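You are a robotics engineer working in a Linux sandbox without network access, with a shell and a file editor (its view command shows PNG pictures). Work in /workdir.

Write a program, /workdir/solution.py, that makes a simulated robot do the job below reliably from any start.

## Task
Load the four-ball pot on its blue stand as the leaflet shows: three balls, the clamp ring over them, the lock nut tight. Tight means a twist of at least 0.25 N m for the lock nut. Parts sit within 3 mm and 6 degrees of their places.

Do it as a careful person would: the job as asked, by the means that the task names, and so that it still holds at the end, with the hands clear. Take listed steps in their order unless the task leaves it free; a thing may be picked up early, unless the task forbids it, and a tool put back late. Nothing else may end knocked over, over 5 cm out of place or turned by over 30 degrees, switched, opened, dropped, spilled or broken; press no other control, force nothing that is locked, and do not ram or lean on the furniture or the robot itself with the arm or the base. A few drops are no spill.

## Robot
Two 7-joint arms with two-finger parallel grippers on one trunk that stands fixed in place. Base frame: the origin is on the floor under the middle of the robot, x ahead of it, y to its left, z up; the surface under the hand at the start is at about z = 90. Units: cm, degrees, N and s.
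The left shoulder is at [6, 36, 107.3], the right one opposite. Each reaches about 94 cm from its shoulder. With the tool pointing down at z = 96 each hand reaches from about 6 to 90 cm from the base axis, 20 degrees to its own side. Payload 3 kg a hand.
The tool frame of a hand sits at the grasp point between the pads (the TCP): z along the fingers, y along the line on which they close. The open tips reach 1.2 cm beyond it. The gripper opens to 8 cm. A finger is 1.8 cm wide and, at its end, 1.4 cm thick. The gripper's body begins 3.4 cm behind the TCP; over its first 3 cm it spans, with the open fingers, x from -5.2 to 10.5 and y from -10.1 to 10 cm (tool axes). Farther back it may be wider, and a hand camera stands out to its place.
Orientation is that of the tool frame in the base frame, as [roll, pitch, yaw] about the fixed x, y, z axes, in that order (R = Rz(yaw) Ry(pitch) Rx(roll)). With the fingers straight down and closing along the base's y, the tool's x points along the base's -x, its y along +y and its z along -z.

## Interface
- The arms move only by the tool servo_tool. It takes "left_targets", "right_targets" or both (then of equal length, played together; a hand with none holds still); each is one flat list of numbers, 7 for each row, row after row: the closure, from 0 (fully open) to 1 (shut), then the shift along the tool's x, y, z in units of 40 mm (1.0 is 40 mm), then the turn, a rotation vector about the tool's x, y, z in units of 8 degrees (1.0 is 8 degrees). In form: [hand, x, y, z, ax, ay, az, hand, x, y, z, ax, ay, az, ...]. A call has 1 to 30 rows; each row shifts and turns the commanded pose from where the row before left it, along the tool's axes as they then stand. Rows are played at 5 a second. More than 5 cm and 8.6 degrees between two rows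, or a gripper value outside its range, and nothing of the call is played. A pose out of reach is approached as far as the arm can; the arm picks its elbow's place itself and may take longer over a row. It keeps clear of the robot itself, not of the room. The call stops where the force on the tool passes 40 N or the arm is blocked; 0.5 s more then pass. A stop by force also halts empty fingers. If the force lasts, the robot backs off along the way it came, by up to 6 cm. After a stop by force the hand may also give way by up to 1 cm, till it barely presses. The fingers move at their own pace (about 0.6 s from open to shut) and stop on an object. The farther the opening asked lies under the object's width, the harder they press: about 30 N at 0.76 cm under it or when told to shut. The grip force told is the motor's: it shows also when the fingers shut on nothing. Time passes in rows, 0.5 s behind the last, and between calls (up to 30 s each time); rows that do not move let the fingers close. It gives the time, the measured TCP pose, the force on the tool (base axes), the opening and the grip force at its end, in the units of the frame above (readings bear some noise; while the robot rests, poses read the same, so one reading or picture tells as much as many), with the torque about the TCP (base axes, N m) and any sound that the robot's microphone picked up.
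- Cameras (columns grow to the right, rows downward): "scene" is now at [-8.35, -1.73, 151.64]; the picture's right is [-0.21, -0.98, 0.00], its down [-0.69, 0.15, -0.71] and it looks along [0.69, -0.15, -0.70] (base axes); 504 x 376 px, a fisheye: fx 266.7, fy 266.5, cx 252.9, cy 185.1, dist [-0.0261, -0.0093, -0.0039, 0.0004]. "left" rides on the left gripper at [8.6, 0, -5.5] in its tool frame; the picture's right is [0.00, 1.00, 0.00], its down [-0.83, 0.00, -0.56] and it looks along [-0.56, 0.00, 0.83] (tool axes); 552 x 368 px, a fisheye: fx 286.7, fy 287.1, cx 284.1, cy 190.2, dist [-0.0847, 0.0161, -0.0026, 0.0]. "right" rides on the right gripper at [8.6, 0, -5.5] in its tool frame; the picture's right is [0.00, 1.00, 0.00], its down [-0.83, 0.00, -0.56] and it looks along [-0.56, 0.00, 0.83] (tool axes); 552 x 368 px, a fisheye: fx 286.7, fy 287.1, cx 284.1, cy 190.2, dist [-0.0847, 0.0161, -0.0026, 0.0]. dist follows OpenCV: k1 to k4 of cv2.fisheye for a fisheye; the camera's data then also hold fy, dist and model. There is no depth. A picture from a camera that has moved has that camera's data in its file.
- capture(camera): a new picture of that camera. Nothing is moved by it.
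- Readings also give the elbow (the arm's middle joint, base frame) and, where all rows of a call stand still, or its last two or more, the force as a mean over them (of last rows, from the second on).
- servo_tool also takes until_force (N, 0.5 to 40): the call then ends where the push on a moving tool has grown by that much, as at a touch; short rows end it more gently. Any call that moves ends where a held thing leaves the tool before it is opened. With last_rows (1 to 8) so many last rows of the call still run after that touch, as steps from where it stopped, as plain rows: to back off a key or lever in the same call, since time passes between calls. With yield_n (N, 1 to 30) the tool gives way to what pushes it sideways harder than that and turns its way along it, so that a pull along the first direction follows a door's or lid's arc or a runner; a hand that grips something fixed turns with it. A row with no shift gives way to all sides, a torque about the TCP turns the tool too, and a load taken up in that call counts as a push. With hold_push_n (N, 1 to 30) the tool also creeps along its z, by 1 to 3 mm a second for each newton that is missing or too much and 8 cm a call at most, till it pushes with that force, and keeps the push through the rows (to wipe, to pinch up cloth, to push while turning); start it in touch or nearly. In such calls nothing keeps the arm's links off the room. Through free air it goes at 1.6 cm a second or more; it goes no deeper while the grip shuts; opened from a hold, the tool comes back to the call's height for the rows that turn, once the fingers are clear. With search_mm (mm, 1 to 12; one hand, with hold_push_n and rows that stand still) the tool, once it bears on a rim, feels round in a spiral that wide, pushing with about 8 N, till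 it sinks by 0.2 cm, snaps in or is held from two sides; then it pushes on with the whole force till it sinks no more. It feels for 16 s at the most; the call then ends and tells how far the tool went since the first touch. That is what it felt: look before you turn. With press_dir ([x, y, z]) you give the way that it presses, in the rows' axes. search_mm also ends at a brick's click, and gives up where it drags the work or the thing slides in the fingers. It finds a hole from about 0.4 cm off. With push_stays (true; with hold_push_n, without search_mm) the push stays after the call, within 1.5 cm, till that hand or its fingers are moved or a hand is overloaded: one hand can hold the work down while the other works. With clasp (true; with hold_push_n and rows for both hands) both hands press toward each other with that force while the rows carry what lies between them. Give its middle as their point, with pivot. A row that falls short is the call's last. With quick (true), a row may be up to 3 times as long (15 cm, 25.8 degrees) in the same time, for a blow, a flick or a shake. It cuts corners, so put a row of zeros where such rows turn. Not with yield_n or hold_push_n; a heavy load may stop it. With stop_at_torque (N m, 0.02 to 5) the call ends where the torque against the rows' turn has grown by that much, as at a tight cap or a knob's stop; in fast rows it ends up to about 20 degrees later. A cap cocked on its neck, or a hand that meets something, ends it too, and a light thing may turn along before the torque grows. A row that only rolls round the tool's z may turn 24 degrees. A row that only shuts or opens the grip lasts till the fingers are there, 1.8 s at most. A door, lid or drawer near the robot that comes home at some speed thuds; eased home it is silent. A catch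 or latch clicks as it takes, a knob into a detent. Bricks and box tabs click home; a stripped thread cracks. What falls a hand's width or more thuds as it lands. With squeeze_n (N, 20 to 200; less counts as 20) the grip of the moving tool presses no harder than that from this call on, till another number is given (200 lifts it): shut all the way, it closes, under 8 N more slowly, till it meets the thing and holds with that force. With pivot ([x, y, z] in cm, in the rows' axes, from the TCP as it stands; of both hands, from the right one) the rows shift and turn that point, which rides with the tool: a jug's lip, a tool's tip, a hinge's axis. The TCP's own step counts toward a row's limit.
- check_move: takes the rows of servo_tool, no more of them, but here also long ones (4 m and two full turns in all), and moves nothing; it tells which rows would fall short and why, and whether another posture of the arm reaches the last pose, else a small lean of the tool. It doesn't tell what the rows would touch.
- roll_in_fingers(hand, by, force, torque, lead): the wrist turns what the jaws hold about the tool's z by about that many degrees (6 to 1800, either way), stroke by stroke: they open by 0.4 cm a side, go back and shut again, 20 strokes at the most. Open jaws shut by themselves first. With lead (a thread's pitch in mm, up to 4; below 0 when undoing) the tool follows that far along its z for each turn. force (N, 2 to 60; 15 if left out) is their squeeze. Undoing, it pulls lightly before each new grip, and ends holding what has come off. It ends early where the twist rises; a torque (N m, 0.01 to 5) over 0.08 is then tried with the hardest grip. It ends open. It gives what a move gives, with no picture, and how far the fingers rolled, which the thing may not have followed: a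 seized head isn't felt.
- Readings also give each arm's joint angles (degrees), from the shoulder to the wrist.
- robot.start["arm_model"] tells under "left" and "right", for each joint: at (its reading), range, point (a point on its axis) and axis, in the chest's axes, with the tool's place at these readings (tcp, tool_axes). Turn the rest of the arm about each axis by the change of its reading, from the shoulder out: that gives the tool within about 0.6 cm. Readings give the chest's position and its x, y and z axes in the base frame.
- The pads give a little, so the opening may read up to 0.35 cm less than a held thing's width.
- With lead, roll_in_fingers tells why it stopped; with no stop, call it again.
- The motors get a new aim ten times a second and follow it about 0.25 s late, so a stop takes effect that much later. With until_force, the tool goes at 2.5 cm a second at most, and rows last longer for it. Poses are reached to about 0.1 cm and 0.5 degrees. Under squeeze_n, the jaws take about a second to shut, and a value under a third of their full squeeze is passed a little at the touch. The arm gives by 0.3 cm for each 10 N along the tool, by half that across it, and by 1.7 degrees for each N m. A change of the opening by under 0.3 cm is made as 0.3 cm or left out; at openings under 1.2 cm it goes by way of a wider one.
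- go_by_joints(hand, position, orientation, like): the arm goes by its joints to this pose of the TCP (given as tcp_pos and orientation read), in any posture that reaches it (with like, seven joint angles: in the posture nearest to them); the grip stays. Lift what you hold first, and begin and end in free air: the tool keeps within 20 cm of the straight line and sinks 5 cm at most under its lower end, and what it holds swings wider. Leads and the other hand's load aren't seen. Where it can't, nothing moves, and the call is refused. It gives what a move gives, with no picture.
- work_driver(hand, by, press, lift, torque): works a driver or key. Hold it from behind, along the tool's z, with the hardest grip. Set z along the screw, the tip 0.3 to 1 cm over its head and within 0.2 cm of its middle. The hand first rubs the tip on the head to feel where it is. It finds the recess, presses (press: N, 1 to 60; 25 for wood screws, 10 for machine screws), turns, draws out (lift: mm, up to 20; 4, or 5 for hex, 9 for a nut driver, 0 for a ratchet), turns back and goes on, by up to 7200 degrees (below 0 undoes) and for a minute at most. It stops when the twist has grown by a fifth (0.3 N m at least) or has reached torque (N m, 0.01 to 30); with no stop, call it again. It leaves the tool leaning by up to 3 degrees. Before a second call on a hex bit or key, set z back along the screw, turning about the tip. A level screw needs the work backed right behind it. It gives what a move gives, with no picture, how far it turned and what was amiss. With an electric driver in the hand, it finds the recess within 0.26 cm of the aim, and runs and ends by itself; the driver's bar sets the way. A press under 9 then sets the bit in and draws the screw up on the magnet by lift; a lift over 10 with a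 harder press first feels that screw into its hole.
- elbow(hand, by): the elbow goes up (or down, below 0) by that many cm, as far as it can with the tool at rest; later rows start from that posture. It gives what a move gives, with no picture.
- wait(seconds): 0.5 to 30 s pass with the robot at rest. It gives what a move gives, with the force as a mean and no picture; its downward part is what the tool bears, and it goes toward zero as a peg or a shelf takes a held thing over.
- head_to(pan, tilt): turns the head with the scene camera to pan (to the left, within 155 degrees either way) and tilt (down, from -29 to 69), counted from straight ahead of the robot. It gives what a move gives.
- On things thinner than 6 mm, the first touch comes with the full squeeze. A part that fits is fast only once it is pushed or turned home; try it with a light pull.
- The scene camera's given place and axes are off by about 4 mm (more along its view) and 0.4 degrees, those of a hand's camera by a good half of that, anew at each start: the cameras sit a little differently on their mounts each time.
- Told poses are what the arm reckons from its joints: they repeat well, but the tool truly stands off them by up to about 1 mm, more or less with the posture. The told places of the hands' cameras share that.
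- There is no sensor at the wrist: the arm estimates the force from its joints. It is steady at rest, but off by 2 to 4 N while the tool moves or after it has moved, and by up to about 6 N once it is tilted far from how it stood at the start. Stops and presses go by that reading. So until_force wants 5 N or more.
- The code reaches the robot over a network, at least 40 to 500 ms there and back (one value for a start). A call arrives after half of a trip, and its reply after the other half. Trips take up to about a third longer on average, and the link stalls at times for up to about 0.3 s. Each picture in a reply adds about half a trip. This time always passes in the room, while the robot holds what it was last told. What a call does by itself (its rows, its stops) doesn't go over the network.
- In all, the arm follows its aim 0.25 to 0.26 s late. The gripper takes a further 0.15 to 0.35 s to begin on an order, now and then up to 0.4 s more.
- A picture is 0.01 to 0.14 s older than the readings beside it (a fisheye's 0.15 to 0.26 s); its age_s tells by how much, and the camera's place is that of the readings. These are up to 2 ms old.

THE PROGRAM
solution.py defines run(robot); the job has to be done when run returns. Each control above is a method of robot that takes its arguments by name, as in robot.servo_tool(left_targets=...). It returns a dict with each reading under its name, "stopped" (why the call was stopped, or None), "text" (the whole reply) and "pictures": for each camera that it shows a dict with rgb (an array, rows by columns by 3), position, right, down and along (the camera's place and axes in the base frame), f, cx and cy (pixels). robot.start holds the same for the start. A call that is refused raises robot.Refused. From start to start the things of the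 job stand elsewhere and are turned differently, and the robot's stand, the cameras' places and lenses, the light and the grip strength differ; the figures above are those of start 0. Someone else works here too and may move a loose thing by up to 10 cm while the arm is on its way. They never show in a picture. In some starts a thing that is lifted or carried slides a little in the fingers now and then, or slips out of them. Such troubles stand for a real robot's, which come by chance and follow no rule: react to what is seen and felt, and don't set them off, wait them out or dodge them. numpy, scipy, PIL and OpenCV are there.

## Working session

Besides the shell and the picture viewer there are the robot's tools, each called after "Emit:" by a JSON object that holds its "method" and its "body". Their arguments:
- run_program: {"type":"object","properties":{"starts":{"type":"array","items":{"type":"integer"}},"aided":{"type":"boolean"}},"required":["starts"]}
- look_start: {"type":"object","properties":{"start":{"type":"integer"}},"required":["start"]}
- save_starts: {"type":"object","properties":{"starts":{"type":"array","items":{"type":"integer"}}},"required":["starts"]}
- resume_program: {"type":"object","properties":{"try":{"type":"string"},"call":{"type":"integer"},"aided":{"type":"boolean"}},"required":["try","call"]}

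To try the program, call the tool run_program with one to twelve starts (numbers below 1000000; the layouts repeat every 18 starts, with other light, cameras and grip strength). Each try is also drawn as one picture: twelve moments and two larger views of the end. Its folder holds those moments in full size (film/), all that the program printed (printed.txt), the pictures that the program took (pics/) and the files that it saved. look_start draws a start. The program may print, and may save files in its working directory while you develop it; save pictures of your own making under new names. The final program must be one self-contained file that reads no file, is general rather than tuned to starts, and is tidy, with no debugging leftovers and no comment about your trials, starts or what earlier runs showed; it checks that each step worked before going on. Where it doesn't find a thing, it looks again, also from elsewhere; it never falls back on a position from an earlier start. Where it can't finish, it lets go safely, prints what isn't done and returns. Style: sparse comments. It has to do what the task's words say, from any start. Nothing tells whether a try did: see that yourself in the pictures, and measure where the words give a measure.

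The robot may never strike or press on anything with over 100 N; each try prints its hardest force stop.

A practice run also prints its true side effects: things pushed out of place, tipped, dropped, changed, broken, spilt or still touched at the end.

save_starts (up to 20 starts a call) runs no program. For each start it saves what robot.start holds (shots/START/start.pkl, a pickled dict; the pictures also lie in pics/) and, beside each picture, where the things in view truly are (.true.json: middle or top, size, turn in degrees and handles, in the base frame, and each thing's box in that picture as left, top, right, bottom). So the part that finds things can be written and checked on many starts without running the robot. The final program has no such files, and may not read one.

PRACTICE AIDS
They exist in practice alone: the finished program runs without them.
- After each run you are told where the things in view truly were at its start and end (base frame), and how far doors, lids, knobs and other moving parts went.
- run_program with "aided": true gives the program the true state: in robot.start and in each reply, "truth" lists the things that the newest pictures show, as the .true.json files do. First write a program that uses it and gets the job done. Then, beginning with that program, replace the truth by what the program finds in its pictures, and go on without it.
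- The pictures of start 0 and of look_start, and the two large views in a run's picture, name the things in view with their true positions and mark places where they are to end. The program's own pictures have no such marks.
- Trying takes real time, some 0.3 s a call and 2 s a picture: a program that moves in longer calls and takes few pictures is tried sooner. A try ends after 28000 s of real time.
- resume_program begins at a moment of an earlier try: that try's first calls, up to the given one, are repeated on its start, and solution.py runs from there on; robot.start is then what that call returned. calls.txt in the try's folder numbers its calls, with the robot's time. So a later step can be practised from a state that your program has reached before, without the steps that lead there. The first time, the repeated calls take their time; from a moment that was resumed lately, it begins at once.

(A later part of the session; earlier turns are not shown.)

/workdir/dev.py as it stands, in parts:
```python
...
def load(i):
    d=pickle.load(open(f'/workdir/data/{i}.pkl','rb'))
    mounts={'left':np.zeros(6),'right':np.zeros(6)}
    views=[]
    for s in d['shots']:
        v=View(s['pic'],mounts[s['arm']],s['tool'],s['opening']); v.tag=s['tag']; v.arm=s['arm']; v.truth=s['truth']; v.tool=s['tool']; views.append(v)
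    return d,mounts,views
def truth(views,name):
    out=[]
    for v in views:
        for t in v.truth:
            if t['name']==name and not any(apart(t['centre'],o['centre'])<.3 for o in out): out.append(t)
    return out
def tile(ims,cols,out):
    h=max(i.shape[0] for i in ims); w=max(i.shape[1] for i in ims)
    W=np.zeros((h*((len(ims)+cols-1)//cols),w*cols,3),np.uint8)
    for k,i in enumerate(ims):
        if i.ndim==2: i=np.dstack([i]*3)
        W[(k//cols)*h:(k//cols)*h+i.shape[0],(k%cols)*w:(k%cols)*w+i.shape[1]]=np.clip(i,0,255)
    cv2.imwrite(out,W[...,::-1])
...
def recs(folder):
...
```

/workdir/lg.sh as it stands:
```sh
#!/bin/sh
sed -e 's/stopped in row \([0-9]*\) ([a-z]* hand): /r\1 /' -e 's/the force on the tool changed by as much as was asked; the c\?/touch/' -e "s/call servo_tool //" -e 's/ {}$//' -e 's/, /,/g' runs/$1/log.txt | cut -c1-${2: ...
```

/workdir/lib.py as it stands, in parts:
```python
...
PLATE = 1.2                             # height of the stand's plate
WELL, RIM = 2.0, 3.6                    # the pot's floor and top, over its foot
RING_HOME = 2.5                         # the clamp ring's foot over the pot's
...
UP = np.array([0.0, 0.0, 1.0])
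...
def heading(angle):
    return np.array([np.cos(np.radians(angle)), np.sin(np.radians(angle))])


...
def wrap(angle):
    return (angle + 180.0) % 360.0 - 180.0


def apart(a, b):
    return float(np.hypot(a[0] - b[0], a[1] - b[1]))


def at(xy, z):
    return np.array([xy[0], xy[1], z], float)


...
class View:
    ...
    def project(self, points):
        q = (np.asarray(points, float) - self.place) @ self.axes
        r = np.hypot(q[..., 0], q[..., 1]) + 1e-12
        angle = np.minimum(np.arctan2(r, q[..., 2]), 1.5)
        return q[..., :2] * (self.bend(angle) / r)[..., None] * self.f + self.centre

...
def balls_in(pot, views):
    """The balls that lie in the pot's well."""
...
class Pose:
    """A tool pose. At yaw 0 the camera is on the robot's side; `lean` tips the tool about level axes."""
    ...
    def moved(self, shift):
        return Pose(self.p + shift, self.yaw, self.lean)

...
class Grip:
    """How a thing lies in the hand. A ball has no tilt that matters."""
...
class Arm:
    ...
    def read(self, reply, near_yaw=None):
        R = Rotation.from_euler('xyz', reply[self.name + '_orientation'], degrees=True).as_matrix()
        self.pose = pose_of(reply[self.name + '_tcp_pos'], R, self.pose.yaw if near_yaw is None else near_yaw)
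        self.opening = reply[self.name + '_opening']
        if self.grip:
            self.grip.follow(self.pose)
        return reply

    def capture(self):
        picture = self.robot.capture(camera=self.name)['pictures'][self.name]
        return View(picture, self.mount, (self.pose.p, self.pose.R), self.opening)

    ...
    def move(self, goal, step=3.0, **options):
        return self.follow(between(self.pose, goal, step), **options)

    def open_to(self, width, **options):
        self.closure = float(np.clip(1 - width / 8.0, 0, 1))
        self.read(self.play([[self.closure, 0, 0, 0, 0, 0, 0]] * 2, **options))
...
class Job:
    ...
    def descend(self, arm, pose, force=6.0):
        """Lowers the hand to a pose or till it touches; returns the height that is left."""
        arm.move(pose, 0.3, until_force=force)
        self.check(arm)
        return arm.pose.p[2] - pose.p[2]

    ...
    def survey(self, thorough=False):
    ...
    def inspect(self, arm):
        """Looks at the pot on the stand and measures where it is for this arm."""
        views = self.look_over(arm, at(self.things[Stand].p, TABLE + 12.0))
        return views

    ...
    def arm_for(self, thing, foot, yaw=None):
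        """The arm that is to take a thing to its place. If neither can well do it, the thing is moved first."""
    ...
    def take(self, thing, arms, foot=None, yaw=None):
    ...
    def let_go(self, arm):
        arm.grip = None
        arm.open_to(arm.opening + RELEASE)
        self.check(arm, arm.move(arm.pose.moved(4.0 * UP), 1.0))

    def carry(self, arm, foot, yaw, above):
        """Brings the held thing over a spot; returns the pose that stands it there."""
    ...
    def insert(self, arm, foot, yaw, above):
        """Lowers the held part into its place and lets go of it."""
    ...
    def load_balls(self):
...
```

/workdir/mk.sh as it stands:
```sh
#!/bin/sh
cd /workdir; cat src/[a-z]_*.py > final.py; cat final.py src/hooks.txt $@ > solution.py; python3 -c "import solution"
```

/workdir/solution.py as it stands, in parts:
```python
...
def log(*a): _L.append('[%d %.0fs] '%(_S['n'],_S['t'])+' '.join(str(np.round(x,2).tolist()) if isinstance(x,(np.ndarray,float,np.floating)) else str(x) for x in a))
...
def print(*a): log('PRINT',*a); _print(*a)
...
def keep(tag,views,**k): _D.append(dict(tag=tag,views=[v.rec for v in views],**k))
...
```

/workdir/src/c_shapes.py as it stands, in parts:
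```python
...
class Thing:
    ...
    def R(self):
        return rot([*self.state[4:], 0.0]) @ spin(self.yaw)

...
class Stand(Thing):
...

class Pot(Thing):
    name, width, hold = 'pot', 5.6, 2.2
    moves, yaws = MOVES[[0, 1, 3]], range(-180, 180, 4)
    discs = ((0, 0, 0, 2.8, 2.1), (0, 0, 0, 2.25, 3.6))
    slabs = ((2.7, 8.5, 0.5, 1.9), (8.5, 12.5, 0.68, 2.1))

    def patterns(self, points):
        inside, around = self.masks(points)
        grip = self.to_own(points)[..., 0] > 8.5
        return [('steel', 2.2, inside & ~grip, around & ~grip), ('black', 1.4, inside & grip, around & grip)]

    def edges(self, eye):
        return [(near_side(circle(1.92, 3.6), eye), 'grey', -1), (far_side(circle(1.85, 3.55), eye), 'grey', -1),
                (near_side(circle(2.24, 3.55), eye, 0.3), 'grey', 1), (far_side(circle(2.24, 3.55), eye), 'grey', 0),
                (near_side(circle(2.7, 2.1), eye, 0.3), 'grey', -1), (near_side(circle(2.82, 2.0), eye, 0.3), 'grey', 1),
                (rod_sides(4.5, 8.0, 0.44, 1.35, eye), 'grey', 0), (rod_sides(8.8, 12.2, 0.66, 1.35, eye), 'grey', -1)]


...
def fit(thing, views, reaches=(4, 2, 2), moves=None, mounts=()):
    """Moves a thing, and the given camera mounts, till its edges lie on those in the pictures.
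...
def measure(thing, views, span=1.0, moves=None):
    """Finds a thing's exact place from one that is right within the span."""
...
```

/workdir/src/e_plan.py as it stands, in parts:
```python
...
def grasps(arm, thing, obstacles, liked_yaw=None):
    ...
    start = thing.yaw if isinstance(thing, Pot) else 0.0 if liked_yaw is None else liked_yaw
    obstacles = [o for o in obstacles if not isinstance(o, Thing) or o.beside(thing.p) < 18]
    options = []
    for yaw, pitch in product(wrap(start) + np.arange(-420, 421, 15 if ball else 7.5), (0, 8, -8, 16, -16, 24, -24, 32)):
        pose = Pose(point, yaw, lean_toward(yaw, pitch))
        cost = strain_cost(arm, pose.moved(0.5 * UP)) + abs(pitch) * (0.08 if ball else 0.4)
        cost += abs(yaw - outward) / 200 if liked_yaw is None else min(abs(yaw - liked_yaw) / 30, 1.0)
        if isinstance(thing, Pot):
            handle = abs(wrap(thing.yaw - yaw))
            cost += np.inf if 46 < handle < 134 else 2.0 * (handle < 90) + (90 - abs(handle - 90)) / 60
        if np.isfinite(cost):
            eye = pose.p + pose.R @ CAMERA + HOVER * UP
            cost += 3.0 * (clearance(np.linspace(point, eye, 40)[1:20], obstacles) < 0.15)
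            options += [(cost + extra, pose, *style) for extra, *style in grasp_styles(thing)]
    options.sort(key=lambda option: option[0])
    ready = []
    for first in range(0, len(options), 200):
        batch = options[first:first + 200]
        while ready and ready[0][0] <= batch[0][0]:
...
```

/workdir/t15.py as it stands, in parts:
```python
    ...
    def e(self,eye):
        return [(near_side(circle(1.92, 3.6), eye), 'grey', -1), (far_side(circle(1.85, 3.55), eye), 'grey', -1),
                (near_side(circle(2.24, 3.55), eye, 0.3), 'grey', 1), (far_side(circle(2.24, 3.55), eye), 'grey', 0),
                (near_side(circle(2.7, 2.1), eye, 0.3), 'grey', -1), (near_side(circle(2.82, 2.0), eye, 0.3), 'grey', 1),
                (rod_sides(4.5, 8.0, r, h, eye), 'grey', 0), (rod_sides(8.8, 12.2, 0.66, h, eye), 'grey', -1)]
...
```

```bash
cd /workdir; python3 - <<'EOF'
p='src/c_shapes.py'; s=open(p).read()
s=s.replace("""class Pot(Thing):
    name, width, hold = 'pot', 5.6, 2.2""","""class Pot(Thing):
    \"\"\"Held by its neck with the jaws in line with the handle, whose weight then can't swing it.\"\"\"
    name, width, hold = 'pot', 4.5, 3.5""")
open(p,'w').write(s)
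p='src/e_plan.py'; s=open(p).read()
s=s.replace("""            handle = abs(wrap(thing.yaw - yaw))
            cost += np.inf if 46 < handle < 134 else 2.0 * (handle < 90) + (90 - abs(handle - 90)) / 60
""","""            askew = abs(abs(wrap(thing.yaw - yaw)) - 90)
            cost += np.inf if askew > 23 else askew / 15
""")
open(p,'w').write(s)
EOF
cat > src/x_exp1.txt <<'EOF'

def TT(arm,name):
    v=arm.capture(); ts=[t for t in v.rec['truth'] if t['name']==name]; keep('exp',[v],kind='Pot',state=np.zeros(6))
    if not ts: return 'unseen'
    t=ts[0]; c=np.array(t['centre'])-(at(4.85*heading(t['yaw']),0) if name=='ball pot' else 0)
    return '%s y%s t%s'%(c.round(2).tolist(),t['yaw'],t['tilt'])
def trials(j,arm,thing,name,foot,yaw,above,offs,regrip_z=0):
    for o in offs:
        pose=j.carry(arm,foot,yaw,above)
        a=TT(arm,name)
        d=arm.pose.R@[o[0],o[1],0]; d[2]=0
        pose=Pose(pose.p+d,pose.yaw+(o[2] if len(o)>2 else 0),pose.lean)
        arm.move(pose.moved(above*UP))
        left=j.descend(arm,pose.moved(-0.3*UP))-0.3
        b=TT(arm,name)
        j.let_go(arm); arm.open_to(8.0)
        c=TT(arm,name)
        log('TRIAL',thing.name,o,'left %.2f'%left,'hover',a,'stall',b,'after',c)
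        v=arm.capture(); t=[t for t in v.rec['truth'] if t['name']==name][0]
        p=np.array(t['centre'])-(at(4.85*heading(t['yaw']),0) if name=='ball pot' else 0); p[2]=foot[2] if t['tilt']==0 and t['foot_top_z'][0]<foot[2]+.2 else max(t['foot_top_z'][0],foot[2])+.1
        thing.state[:]=*p,(t['yaw'] if yaw is not None else 0),0,0
        g=Pose(p+UP*(thing.hold+regrip_z),pose.yaw)
        arm.open_to(thing.width+1.5); arm.move(g.moved(2*UP)); j.descend(arm,g); arm.open_to(0.0,squeeze_n=200)
        jaws=arm.pose.R[:,1]
        measure(thing,[arm.capture()],0.3); thing.state[:3]-=jaws*((thing.p-arm.pose.p)@jaws); arm.grip=Grip(thing,arm.pose)
        arm.move(arm.pose.moved(2*UP),0.5)
def _run(robot):
    j=Job(robot); j.survey()
    pot,stand=j.things[Pot],j.things[Stand]
    arm=j.arm_for(pot,stand.p+PLATE*UP,stand.yaw)
    seat=fit(Stand(stand.p,stand.yaw),j.inspect(arm)); foot=seat.p+PLATE*UP
    j.take(pot,[arm],foot,seat.yaw)
    trials(j,arm,pot,'ball pot',foot,seat.yaw,2.7,[(0,0),(.15,0),(-.15,0),(0,.15),(0,-.15),(.3,0),(-.3,0),(0,.3),(0,-.3),(0,0,2),(0,0,-2),(.2,.2)])
    j.insert(arm,foot,seat.yaw,2.7)
    j.load_balls()
    ring=j.things[Ring]; arm=j.arm_for(ring,pot.p+RING_HOME*UP)
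    foot=measure(pot,j.inspect(arm),0.4).p+RING_HOME*UP
    j.take(ring,[arm],foot)
    trials(j,arm,ring,'clamp ring',foot,None,1.9,[(0,0),(.15,0),(-.15,0),(0,.15),(0,-.15),(.25,0),(-.25,0),(0,.25),(0,-.25),(.35,0),(0,.35)])
    j.insert(arm,foot,None,1.9)
    nut=j.things[Nut]; arm=j.arm_for(nut,pot.p+RIM*UP)
    foot=measure(pot,j.inspect(arm),0.4).p+RIM*UP
    j.take(nut,[arm],foot)
    trials(j,arm,nut,'lock nut',foot,None,1.8,[(0,0),(.15,0),(-.15,0),(0,.15),(0,-.15),(.3,0),(-.3,0),(0,.3),(0,-.3),(.45,0),(0,.45)])
EOF
./mk.sh src/x_exp1.txt
```

```text
(no output)
```

Emit:
{"method": "run_program", "body": {"starts": [5], "aided": true}}

```text
start 5: the program ran to its end; ended at 423 s after 349 calls; force stops 0; side effects: none; picture: runs/017_start5/film.png
truly, at the start (base frame, cm): ball pot middle [70.1, -21.6, 91.8], turned 37.0 degrees; test ball middle [69.3, 21.3, 90.6], turned -171.0 degrees; test ball middle [49.7, 17.2, 90.6], turned 54.0 degrees; test ball middle [53.2, 4.2, 90.6], turned -76.0 degrees; clamp ring middle [69.6, 12.7, 91.0], turned 90.0 degrees; lock nut middle [51.6, -26.3, 91.0], turned 167.0 degrees; ball rest middle [59.0, 18.0, 91.0], turned -90.0 degrees; filter funnel middle [66.8, -44.5, 93.7], turned -90.0 degrees; yellow membrane cassette middle [57.6, -46.5, 90.5], turned -90.0 degrees; filter funnel middle [66.4, -52.0, 93.7], turned -90.0 degrees; blue membrane cassette middle [57.0, -53.0, 90.5], turned -90.0 degrees
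truly, at the end (base frame, cm): ball pot middle [65.0, -5.8, 93.0], turned -90.0 degrees; test ball middle [64.5, -1.6, 93.8], turned 62.0 degrees; clamp ring middle [68.8, 7.8, 91.8], turned 40.0 degrees; lock nut middle [51.6, -26.3, 91.0], turned 167.0 degrees; ball rest middle [59.0, 18.0, 91.0], turned -90.0 degrees; four-ball pot leaflet middle [94.7, 4.0, 103.3], turned -106.0 degrees; yellow membrane cassette middle [57.6, -46.5, 90.5], turned -90.0 degrees; blue membrane cassette middle [57.0, -53.0, 90.5], turned -90.0 degrees; red membrane cassette middle [58.2, -59.5, 90.5], turned -90.0 degrees; filter funnel middle [66.8, -44.5, 93.7], turned -90.0 degrees; filter funnel middle [66.4, -52.0, 93.7], turned -90.0 degrees; filter funnel middle [66.0, -59.5, 93.7], turned -90.0 degrees
^^^^^^^^^^^^^^^^^^^^^^^^^^^^^^^^^^
  File "solution.py", line 1312, in trials
    pose=j.carry(arm,foot,yaw,above)
  File "solution.py", line 1073, in carry
    self.travel(arm, pose.moved(above * UP))
    ~~~~~~~~~~~^^^^^^^^^^^^^^^^^^^^^^^^^^^^^
  File "solution.py", line 881, in travel
    self.go(arm, goal)
    ~~~~~~~^^^^^^^^^^^
  File "solution.py", line 892, in go
    self.check(arm, arm.follow(path))
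    ~~~~~~~~~~^^^^^^^^^^^^^^^^^^^^^^^
  File "solution.py", line 899, in check
    raise Mishap(f'the {thing.name} is not in the hand')
<run_path>.Mishap: the clamp ring is not in the hand
```

```bash
cd /workdir; ./lg.sh 017_start5 260 | grep "TRIAL\|took\|stopped: r. the held\|sound"; ./lg.sh 017_start5 | tail -32 | head -14
```

```text
[55 86s] took pot right [66.24,-24.72,93.49] yaw 127.0 lean [0.36,0.02] op 4.49 offset [-0.03,0.0,3.49]
[65 100s] TRIAL pot (0,0) left 0.03 hover [65.2,-1.05,95.6] y-90.0 t0 stall [65.0,-1.05,93.0] y-90.0 t0 after [65.0,-1.05,93.0] y-90.0 t0
[82 117s] TRIAL pot (0.15,0) left 0.01 hover [65.0,-1.05,95.8] y-90.0 t0 stall [64.9,-0.95,93.0] y-90.0 t0 after [65.0,-0.95,93.0] y-90.0 t0
[99 133s] TRIAL pot (-0.15,0) left 0.34 hover [65.0,-1.05,95.8] y-90.0 t0 stall [65.18,-1.05,93.3] y-91.0 t1 after [64.92,-0.95,93.0] y-89.0 t0
[116 150s] TRIAL pot (0,0.15) left 0.37 hover [65.0,-1.05,95.7] y-90.0 t0 stall [65.08,-0.85,93.4] y-91.0 t0 after [65.1,-0.95,93.0] y-90.0 t0
[133 167s] TRIAL pot (0,-0.15) left 0.33 hover [65.0,-1.15,95.7] y-90.0 t0 stall [65.0,-1.15,93.3] y-90.0 t1 after [65.0,-1.05,93.0] y-90.0 t0
[150 182s] TRIAL pot (0.3,0) left 1.45 hover [65.1,-1.05,95.7] y-90.0 t0 stall [64.9,-1.15,94.5] y-90.0 t1 after [64.92,-0.95,93.0] y-89.0 t0
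[167 199s] TRIAL pot (-0.3,0) left 1.68 hover [65.1,-1.05,95.7] y-90.0 t1 stall [65.3,-1.15,94.7] y-90.0 t0 after [65.0,-0.95,93.0] y-90.0 t0
[184 216s] TRIAL pot (0,0.3) left 0.39 hover [65.1,-1.05,95.7] y-90.0 t0 stall [65.0,-0.75,93.4] y-90.0 t0 after [65.0,-0.95,93.0] y-90.0 t0
[201 232s] TRIAL pot (0,-0.3) left 0.40 hover [65.1,-1.05,95.7] y-90.0 t0 stall [65.0,-1.25,93.4] y-90.0 t1 after [65.0,-0.95,93.0] y-90.0 t0
[218 247s] TRIAL pot (0,0,2) left 1.56 hover [65.0,-0.95,95.8] y-90.0 t0 stall [65.02,-1.15,94.5] y-89.0 t1 after [65.08,-0.95,93.0] y-91.0 t0
[235 264s] TRIAL pot (0,0,-2) left 0.18 hover [65.0,-0.95,95.7] y-90.0 t0 stall [65.08,-1.05,93.2] y-91.0 t3 after [65.0,-1.05,93.0] y-90.0 t0
[252 281s] TRIAL pot (0.2,0.2) left 0.03 hover [65.1,-1.05,95.7] y-90.0 t0 stall [64.92,-0.95,93.0] y-89.0 t0 after [65.0,-0.95,93.0] y-90.0 t0
[276 315s] took ball left [69.34,21.2,91.3] yaw -15.3 lean [0.11,0.39] op 1.14 offset [-0.02,0.0,0.66]
[297 347s] took ball left [53.03,4.25,91.34] yaw -30.2 lean [-0.0,0.0] op 1.14 offset [0.02,0.0,0.7]
[318 377s] took ball left [49.62,17.27,91.29] yaw -30.1 lean [-0.27,-0.07] op 1.14 offset [0.01,-0.0,0.65]
[348 420s] took clamp ring left [69.55,12.82,92.65] yaw -22.7 lean [0.09,-0.04] op 3.55 offset [0.06,-0.0,2.65]
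[318 377s] took ball left [49.62,17.27,91.29] yaw -30.1 lean [-0.27,-0.07] op 1.14 offset [0.01,-0.0,0.65]
[320 384s] descend [65.18,-1.6,96.2] left 0.02 xy err [-0.03,-0.02]
[320 384s] let go ball [65.14,-1.62,94.93,0.0,0.0,0.0] yaw -30.0
[329 395s] balls in [([-0.05,0.55],2.0),([-0.8,-0.5],2.0),([0.9,0.1],1.95)]
[341 413s] confirm clamp ring [69.52,12.77,90.0,0.0] -> [69.53,12.82,90.0,0.0] sup 0.84 TRUE [69.6,12.7,91.0] yaw 90.0 tilt 0 z [90.0,92.1]
[345 418s] descend [69.53,12.82,92.6] left 0.05 xy err [0.02,0.0]
[348 420s] grip clamp ring pred [69.5,12.85,90.0,0.0,0.0,0.0] d(tool) [0.03,0.11,-0.03] dang [0.0,-0.2,-0.47] sup 0.93 TRUE [69.7,12.9,91.1] yaw 90.0 tilt 0 z [90.0,92.1]
[348 420s] took clamp ring left [69.55,12.82,92.65] yaw -22.7 lean [0.09,-0.04] op 3.55 offset [0.06,-0.0,2.65]
[349 423s]   {} stopped: r12 the held thing left the tool; the commanded pose is now the [66.59,4.13,98.18] F [1.5,0.8,-0.4] M [-0.12,0.24,-0.14] op 1.19
[349 423s] Traceback (most recent call last):
  File "solution.py",line 1300,in run
    try: _run(_R(robot))
         ~~~~^^^^^^^^^^^
  File "solution.py",line 1342,in _run
```

```bash
cd /workdir; python3 -c "
import cv2
im=cv2.imread('runs/017_start5/film.png'); print(im.shape); cv2.imwrite('v/a.png',im[600:])"
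sed -e 's/^    trials(j,arm,pot.*$//' src/x_exp1.txt > src/x_exp2.txt; ./mk.sh src/x_exp2.txt
```

```text
(1000, 1280, 3)
```

View /workdir/v/a.png

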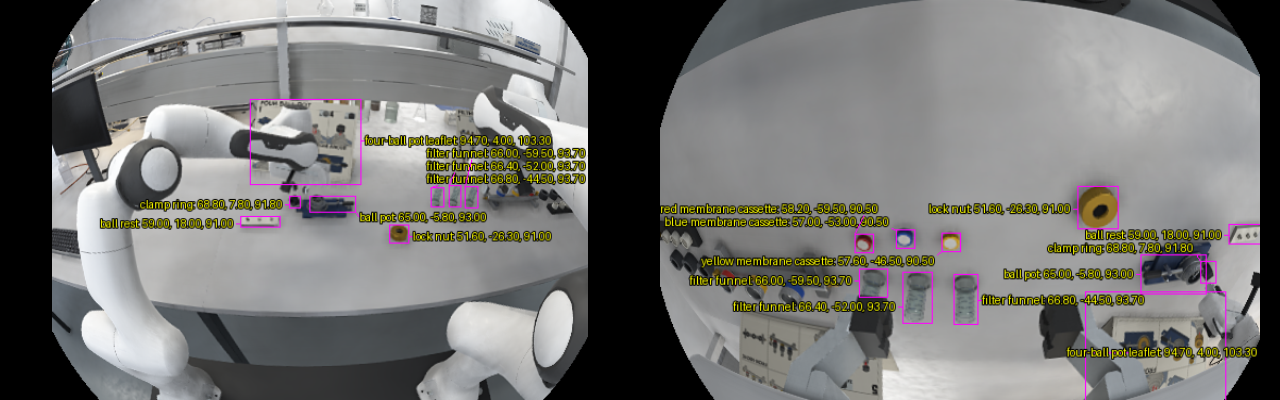

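Emit:
{"method": "run_program", "body": {"starts": [3], "aided": true}}

```text
start 3: the program ran to its end; ended at 692 s after 548 calls; force stops 0; side effects: fb nut is still touched; picture: runs/018_start3/film.png
truly, at the start (base frame, cm): ball pot middle [74.5, -36.5, 91.8], turned -33.0 degrees; test ball middle [50.5, 5.4, 90.6], turned 103.0 degrees; test ball middle [68.0, 15.1, 90.6], turned 110.0 degrees; test ball middle [72.0, -11.5, 90.6], turned -48.0 degrees; clamp ring middle [57.4, 26.7, 91.0], turned 32.0 degrees; lock nut middle [70.9, -23.9, 91.0], turned -68.0 degrees; ball rest middle [59.0, 13.0, 91.0], turned -90.0 degrees; filter funnel middle [66.8, -49.5, 93.7], turned -90.0 degrees; yellow membrane cassette middle [57.6, -51.5, 90.5], turned -90.0 degrees; filter funnel middle [66.4, -57.0, 93.7], turned -90.0 degrees; blue membrane cassette middle [57.0, -58.0, 90.5], turned -90.0 degrees
truly, at the end (base frame, cm): ball pot middle [64.9, -10.8, 93.0], turned -90.0 degrees; test ball middle [64.2, -6.3, 93.8], turned 91.0 degrees; test ball middle [65.5, -6.6, 93.8], turned 174.0 degrees; test ball middle [65.1, -5.3, 93.8], turned 7.0 degrees; clamp ring middle [65.0, -6.0, 94.7], turned 22.0 degrees; lock nut middle [64.8, -5.5, 97.2], turned -71.0 degrees; ball rest middle [59.0, 13.0, 91.0], turned -90.0 degrees; four-ball pot leaflet middle [92.7, -4.4, 103.3], turned -98.0 degrees; computer mouse middle [43.0, 62.8, 91.9], turned -95.0 degrees; filter funnel middle [66.8, -49.5, 93.7], turned -90.0 degrees
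```

```bash
cd /workdir; ./lg.sh 018_start3 260 | grep "TRIAL\|stopped: r. the held\|sound"; python3 - <<'EOF'
from dev import *
for f in sorted(glob.glob('runs/01[5678]_*')):
    try: Q=pickle.load(open(f+'/joints.pkl','rb'))
    except: continue
    for h in ('left','right'):
        q=np.array([x[2] for x in Q if x[1]==h]); e=np.array([x[3] for x in Q if x[1]==h])
        print(f[5:],h,q.min(0).round().astype(int),q.max(0).round().astype(int),'elbow z',e[:,2].min(),'y',e[:,1].min(),e[:,1].max())
EOF
```

```text
[157 269s] TRIAL clamp ring (0,0) left -0.00 hover [65.1,-6.0,96.7] y32.0 t0 stall [65.1,-6.0,94.8] y32.0 t0 after [65.1,-5.9,94.7] y32.0 t0
[174 286s] TRIAL clamp ring (0.15,0) left 1.06 hover [65.0,-5.9,96.6] y32.0 t0 stall [64.8,-5.9,95.8] y31.0 t5 after [65.2,-5.9,95.3] y31.0 t19
[191 304s] TRIAL clamp ring (-0.15,0) left 0.53 hover [64.8,-5.9,97.1] y28.0 t17 stall [64.9,-5.9,95.7] y28.0 t17 after [65.2,-5.9,95.3] y25.0 t24
[208 322s] TRIAL clamp ring (0,0.15) left 0.52 hover [64.9,-6.0,97.1] y26.0 t23 stall [64.9,-5.9,95.7] y25.0 t19 after [65.2,-5.9,95.3] y22.0 t22
[225 339s] TRIAL clamp ring (0,-0.15) left 0.69 hover [64.7,-6.0,97.1] y24.0 t21 stall [64.8,-6.1,95.9] y24.0 t20 after [65.2,-5.8,95.2] y24.0 t20
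[242 356s] TRIAL clamp ring (0.25,0) left 0.73 hover [64.7,-5.9,97.0] y25.0 t15 stall [64.6,-5.9,95.8] y25.0 t15 after [64.7,-5.9,95.7] y24.0 t12
[259 374s] TRIAL clamp ring (-0.25,0) left 0.53 hover [64.7,-6.0,97.1] y24.0 t12 stall [65.1,-6.0,95.4] y26.0 t11 after [64.9,-6.0,94.7] y25.0 t0
[276 391s] TRIAL clamp ring (0,0.25) left 1.08 hover [65.0,-6.0,96.6] y25.0 t0 stall [65.0,-5.7,95.8] y25.0 t0 after [64.9,-6.1,95.2] y23.0 t18
[293 410s] TRIAL clamp ring (0,-0.25) left 0.03 hover [64.9,-5.9,96.7] y26.0 t5 stall [64.9,-6.2,94.8] y26.0 t3 after [64.9,-6.1,94.7] y26.0 t0
[310 427s] TRIAL clamp ring (0.35,0) left 1.07 hover [64.9,-6.0,96.6] y26.0 t0 stall [64.6,-5.9,95.8] y26.0 t1 after [65.1,-6.2,95.3] y28.0 t19
[327 445s] TRIAL clamp ring (0,0.35) left 0.86 hover [64.8,-6.0,97.1] y28.0 t18 stall [64.8,-5.7,96.0] y28.0 t18 after [65.1,-6.2,95.3] y25.0 t20
[371 506s] TRIAL lock nut (0,0) left 0.03 hover [64.8,-6.1,97.6] y-68.0 t0 stall [65.0,-6.0,95.9] y-70.0 t0 after [65.0,-6.0,95.9] y-70.0 t0
[388 524s] TRIAL lock nut (0.15,0) left -0.02 hover [64.9,-6.0,97.6] y-70.0 t0 stall [64.9,-6.0,95.9] y-72.0 t0 after [64.9,-6.0,95.9] y-72.0 t0
[405 542s] TRIAL lock nut (-0.15,0) left 0.02 hover [64.9,-6.0,97.6] y-72.0 t0 stall [65.0,-6.0,95.9] y-71.0 t0 after [65.0,-6.0,95.9] y-71.0 t0
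[422 560s] TRIAL lock nut (0,0.15) left -0.01 hover [65.0,-5.9,97.6] y-71.0 t0 stall [65.0,-5.9,95.9] y-71.0 t0 after [65.0,-5.9,95.9] y-71.0 t0
[439 577s] TRIAL lock nut (0,-0.15) left 0.02 hover [64.9,-6.0,97.6] y-71.0 t0 stall [64.9,-6.1,95.9] y-71.0 t0 after [64.9,-6.1,95.9] y-71.0 t0
[456 595s] TRIAL lock nut (0.3,0) left 0.01 hover [64.9,-6.0,97.7] y-71.0 t0 stall [64.8,-6.0,95.9] y-71.0 t1 after [64.9,-6.0,95.8] y-71.0 t0
[473 612s] TRIAL lock nut (-0.3,0) left 0.07 hover [64.9,-6.0,97.7] y-71.0 t1 stall [65.2,-6.0,95.9] y-71.0 t0 after [65.3,-5.9,95.5] y-71.0 t9
[490 630s] TRIAL lock nut (0,0.3) left 0.54 hover [65.1,-6.0,97.4] y-71.0 t5 stall [64.9,-5.7,96.0] y-71.0 t5 after [65.0,-5.9,95.8] y-71.0 t0
[507 648s] TRIAL lock nut (0,-0.3) left 0.00 hover [64.9,-6.0,97.7] y-71.0 t0 stall [64.9,-6.3,95.8] y-71.0 t0 after [64.9,-6.3,95.5] y-70.0 t11
[524 665s] TRIAL lock nut (0.45,0) left 0.62 hover [65.4,-5.9,96.7] y-71.0 t2 stall [65.0,-6.0,95.9] y-71.0 t0 after [64.9,-6.0,95.8] y-71.0 t0
[541 683s] TRIAL lock nut (0,0.45) left -0.01 hover [64.9,-6.0,97.7] y-71.0 t0 stall [64.8,-5.6,95.8] y-71.0 t0 after [64.8,-5.5,95.5] y-71.0 t15
015_start1 left [-25 -43 -12  70 -24  42 -79] [ 20  46  50 146  14  87  53] elbow z 124.08 y 29.01 40.1
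015_start1 right [-137  -43   -8   66  -45   52  -73] [ 26  65 144 146  18  99  81] elbow z 120.3 y -60.01 -22.3
016_start12 left [-14 -44 -18  94 -12  61 -79] [ 27  26  19 147   4  83  46] elbow z 132.29 y 26.29 41.4
016_start12 right [-75 -44  -9  78 -53  52 -88] [ 23  50 113 146   8  82  59] elbow z 123.31 y -53.39 -24.7
016_start13 left [-26 -43 -13  58 -36  57 -78] [ 29  53  46 147   6  82  54] elbow z 121.3 y 21.2 38.92
016_start13 right [-126  -58  -10   76  -38   37 -134] [ 23  46 140 146  56  93  55] elbow z 122.01 y -46.71 -11.99
016_start2 left [-22 -43 -12  61 -16  34 -79] [ 19  52  40 149  15  82  50] elbow z 120.29 y 25.79 38.19
016_start2 right [-138  -55  -13   67  -40   46 -107] [ 31  58 143 146  46  93  56] elbow z 121.8 y -55.61 -11.51
016_start3 left [-117  -49  -14   74  -31   40  -98] [ 29  43 140 147  38  84  54] elbow z 124.01 y 12.4 39.6
016_start3 right [-137  -56   -8   81  -49   59 -120] [ 20  59 143 146  52  93  58] elbow z 124.49 y -55.8 -11.13
016_start4 left [-28 -44 -13  59 -34  37 -89] [ 37  55  55 149  19  82  68] elbow z 118.61 y 18.6 38.7
016_start4 right [-33 -44 -11  55 -41  41 -76] [ 28  58  52 149  20  83  55] elbow z 118.3 y -37.99 -21.19
016_start5 left [-27 -44 -14  84 -32  36 -76] [ 25  40  52 147   9  82  54] elbow z 127.9 y 24.99 39.4
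016_start5 right [-137  -56  -10   86  -52   35 -133] [ 21  58 143 147  54  93  58] elbow z 123.79 y -55.69 -10.38
016_start6 left [-30 -52 -32  59 -25  33 -80] [ 52  50  22 151  14  89  44] elbow z 121.5 y 19.69 50.62
016_start6 right [-138  -63   -9   68  -49   46 -105] [ 21  59 144 148  61  95  77] elbow z 119.0 y -56.19 -9.99
016_start9 left [-28 -44 -15  75 -38  49 -76] [ 29  47  54 147   7  82  56] elbow z 125.41 y 22.7 39.8
016_start9 right [-37 -44  -7  58 -45  26 -86] [ 18  59  72 146  12  84  66] elbow z 118.8 y -45.51 -24.2
017_start5 left [-21 -44 -14  84 -32  35 -76] [ 26  40  52 147   9  82  55] elbow z 127.9 y 24.9 39.4
017_start5 right [-52 -43 -10  87 -44  58 -93] [ 22  43  75 146   6  82  58] elbow z 127.58 y -48.09 -26.8
018_start3 left [-117  -54  -14   74  -31   40  -98] [ 29  43 141 147  45  86  53] elbow z 122.5 y 10.98 39.61
018_start3 right [-137  -44   -8   82  -38   57  -97] [ 20  58 143 146  41  93  58] elbow z 125.61 y -55.7 -14.29
```

```bash
cd /workdir; cat > t19.py <<'EOF'
from dev import *
ims=[]
def add(v,name):
    t=[t for t in v.truth if t['name']==name]
    im=v.rgb[190:368,190:380].astype(np.float32)
    im=255*np.clip(im/160,0,1)**0.45
    im=cv2.resize(im,None,fx=2,fy=2,interpolation=cv2.INTER_CUBIC).astype(np.uint8).copy()
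    cv2.putText(im,'%d t%s'%(v.n,t[0]['tilt'] if t else '?'),(5,20),0,.6,(255,0,0),2); ims.append(im)
R=recs('018_start3')
G=[r for r in R if r['tag']=='grip' and r['kind']=='Ring']
for i in (0,1,3,7,9): add(G[i]['V'][0],'clamp ring')
for f in ('016_start2','016_start4','016_start6','016_start9','016_start13'):
    G=[r for r in recs(f) if r['tag']=='grip' and r['kind']=='Ring']
    for r in G[-2:]: add(r['V'][0],'clamp ring')
tile(ims,5,'v/a.png')
EOF
python3 t19.py
```

```text
(no output)
```

View /workdir/v/a.png

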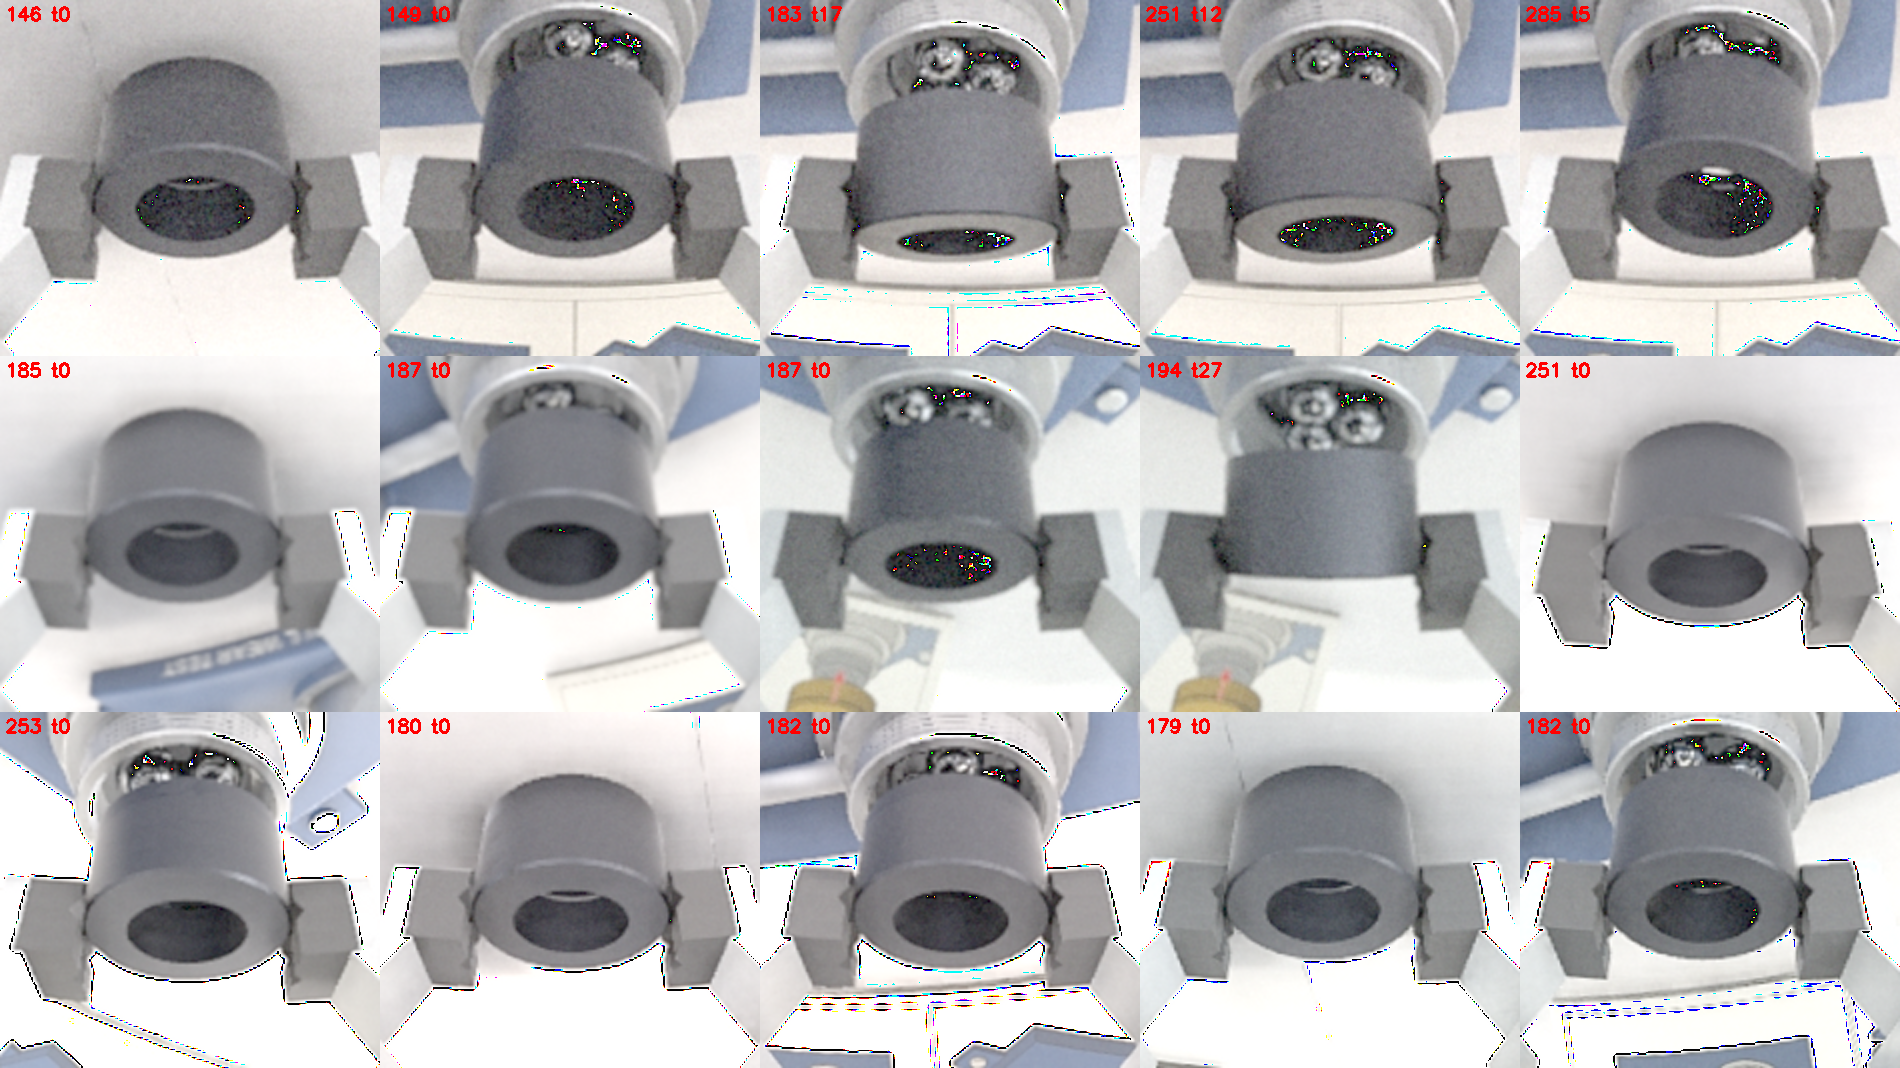

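```bash
cd /workdir; cat > t20.py <<'EOF'
from dev import *
ims=[]; S=[]
for f in sorted(glob.glob('runs/01[35678]_*')):
    k=0
    for r in recs(f[5:]):
        if r['tag']=='inspect' and r['kind']=='Pot' and k==0: S.append((f[5:],0,r))
        if r['tag']=='balls': k+=1; S.append((f[5:],k,r))
out=[]
for f,k,r in S:
    pot=r['thing']; pot.state[2]=91.2; measure(pot,r['V'],0.4)
    o=balls_in(pot,r['V']); 
    T=[np.round(np.array(t['centre'])[:2]-pot.p[:2],1).tolist() for t in truth(r['V'],'test ball') if apart(t['centre'],pot.p)<2]
    print(f,k,[(np.round(p-pot.p[:2],1).tolist(),round(float(v),2)) for p,v in o],T)
    out.append((f,k,pot.state,[dict(v) for v in r['views']]))
    if f in('015_start1','016_start2','016_start6'):
        for v in r['V']:
            c=v.project(pot.p+3.0*UP).round().astype(int)
            ims.append(cv2.resize(v.rgb[c[1]-45:c[1]+45,c[0]-45:c[0]+45],None,fx=2.2,fy=2.2,interpolation=cv2.INTER_CUBIC))
pickle.dump(out,open('data/wells.pkl','wb'))
tile(ims,9,'v/a.png')
EOF
python3 t20.py | sed 's/, /,/g'
```

```text
013_start0 0 [([0.9,0.3],0.41),([-0.0,0.9],0.37),([-0.9,0.3],0.15)] []
013_start0 1 [([-0.9,0.1],1.85),([-0.4,-0.9],0.69),([-0.2,0.8],0.4)] [[-0.8,0.0]]
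013_start0 2 [([-0.9,0.2],2.0),([0.4,0.3],2.0),([-0.5,-0.7],0.8)] [[0.6,0.3],[-0.9,0.0]]
013_start0 3 [([-0.2,-0.6],2.0),([0.3,0.9],2.0),([-0.7,0.3],1.95)] [[0.2,-0.8],[0.4,0.7],[-0.8,0.1]]
015_start1 0 [([-0.1,0.9],0.42),([0.8,0.4],0.37),([-0.9,0.2],0.19)] []
015_start1 1 [([-0.9,0.1],1.64),([0.0,-0.4],0.49),([-0.1,0.8],0.35)] [[-0.7,-0.0]]
015_start1 2 [([0.7,0.3],1.81),([-0.8,0.4],1.61),([0.3,-0.7],1.26)] [[0.6,-0.1],[-0.8,0.1]]
015_start1 3 [([0.4,0.5],1.98),([-0.1,-0.4],1.83),([-0.6,0.7],1.55)] [[-0.4,-0.8],[0.7,0.2],[-0.5,0.7]]
016_start13 0 [([0.3,0.9],0.41),([0.9,-0.0],0.25),([-0.8,0.5],0.15)] []
016_start13 1 [([-0.9,-0.0],1.61),([-0.1,-0.7],0.7),([0.4,0.8],0.37)] [[-0.7,-0.0]]
016_start13 2 [([0.0,-0.1],1.92),([-0.0,0.9],0.5),([-1.0,-1.0],0.0)] [[-0.8,-0.0],[0.6,0.1]]
016_start13 3 [([0.2,0.0],1.94),([-0.9,-0.2],1.61),([-1.0,0.8],0.0)] [[-0.8,-0.3],[0.1,0.8],[0.6,-0.4]]
016_start2 0 [([0.8,0.5],0.44),([-0.2,0.9],0.28),([0.7,-0.5],0.13)] []
016_start2 1 [([-0.9,0.0],1.21),([0.0,-0.4],0.4),([-0.3,0.9],0.31)] [[-0.7,0.2]]
016_start2 2 [([0.3,0.2],1.47),([-0.9,0.1],1.2),([-0.4,-0.8],0.41)] [[0.7,0.3],[-0.8,0.1]]
016_start2 3 [([-0.3,-0.4],1.64),([0.4,0.6],1.42),([0.7,-0.4],1.08)] [[0.6,0.5],[0.1,-0.8],[-0.9,0.1]]
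016_start3 0 [([0.3,0.9],0.36),([-0.8,0.5],0.28),([0.9,-0.0],0.15)] []
016_start3 1 [([-0.9,0.2],1.93),([-0.2,-0.6],0.96),([-0.1,0.9],0.34)] [[-0.8,-0.0]]
016_start3 2 [([0.1,-0.1],2.0),([-0.9,0.1],1.97),([-1.0,-1.0],0.0)] [[-0.6,0.1],[0.6,-0.1]]
016_start3 3 [([0.3,-0.2],1.93),([0.2,0.9],1.66),([-0.6,-0.7],1.65)] [[-0.8,-0.1],[0.3,-0.8],[0.8,0.4]]
016_start4 0 [([0.8,-0.5],0.3),([-0.8,-0.5],0.27),([0.4,0.9],0.23)] []
016_start4 1 [([-0.4,0.4],1.88),([-0.7,-0.6],0.89),([0.3,-0.4],0.4)] [[-0.4,-0.0]]
016_start4 2 [([0.5,0.2],2.0),([-0.6,0.4],1.95),([-0.2,-0.6],0.71)] [[0.9,-0.2],[-0.4,-0.1]]
016_start4 3 [([0.3,0.2],2.0),([-0.3,-0.7],1.99),([-0.6,0.8],1.84)] [[1.0,-0.1],[0.1,-1.0],[-0.2,0.3]]
016_start5 0 [([0.3,0.9],0.55),([0.9,-0.0],0.33),([-0.8,0.5],0.19)] []
016_start5 1 [([-0.9,0.2],1.99),([-0.2,-0.5],0.74),([0.0,0.7],0.48)] [[-0.6,0.1]]
016_start5 2 [([-0.6,0.3],2.0),([0.5,-0.0],2.0),([-0.3,-0.7],0.59)] [[-0.5,0.1],[0.7,-0.2]]
016_start5 3 [([-0.7,-0.5],2.0),([0.1,0.6],2.0),([0.2,-0.9],1.7)] [[-0.7,0.5],[-0.4,-0.7],[0.6,0.6]]
016_start6 0 [([0.3,0.9],0.37),([0.9,0.0],0.25),([-0.8,0.6],0.1)] []
016_start6 1 [([0.3,-0.2],1.97),([0.5,0.8],0.61),([-0.6,0.8],0.19)] [[0.6,-0.3]]
016_start6 2 [([0.1,0.0],1.99),([-1.0,-1.0],0.0),([-1.0,0.1],0.0)] [[-0.5,0.4],[0.7,-0.2]]
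016_start6 3 [([-0.2,0.7],2.0),([-0.2,-0.6],1.98),([0.6,0.0],1.78)] [[-0.9,0.1],[0.2,-0.7],[0.3,0.6]]
016_start9 0 [([0.1,0.9],0.58),([0.9,0.1],0.34),([-0.8,0.4],0.16)] []
016_start9 1 [([-0.7,0.2],1.97),([-0.5,-0.8],0.74),([0.4,0.8],0.52)] [[-0.6,0.0]]
016_start9 2 [([0.3,-0.4],2.0),([-0.6,0.3],1.91),([0.6,0.6],0.62)] [[0.6,-0.5],[-0.7,0.1]]
016_start9 3 [([0.0,-0.0],2.0),([-1.0,-1.0],0.0),([-1.0,0.1],0.0)] [[0.2,-0.8],[-0.8,0.1],[0.4,0.6]]
017_start5 1 [([-0.9,0.3],2.0),([-0.1,-0.4],0.82),([0.9,-0.0],0.42)] [[-0.6,0.0]]
017_start5 2 [([0.9,0.0],2.0),([-0.9,0.2],1.99),([0.3,-0.8],1.81)] [[-0.6,0.0],[0.8,-0.4]]
017_start5 3 [([-0.0,0.5],2.0),([-0.6,-0.5],2.0),([0.9,0.0],1.95)] [[-0.4,0.6],[-0.4,-0.7],[0.9,0.3]]
018_start3 1 [([-0.9,0.1],1.87),([0.0,-0.3],0.73),([-0.2,0.9],0.6)] [[-0.5,0.1]]
018_start3 2 [([0.0,-0.0],1.98),([-1.0,-1.0],0.0),([-1.0,0.1],0.0)] [[-0.8,0.1],[0.5,-0.0]]
018_start3 3 [([-0.4,0.8],2.0),([0.3,-0.4],1.82),([0.6,0.6],1.53)] [[-0.8,-0.1],[0.8,-0.4],[0.1,0.8]]
```

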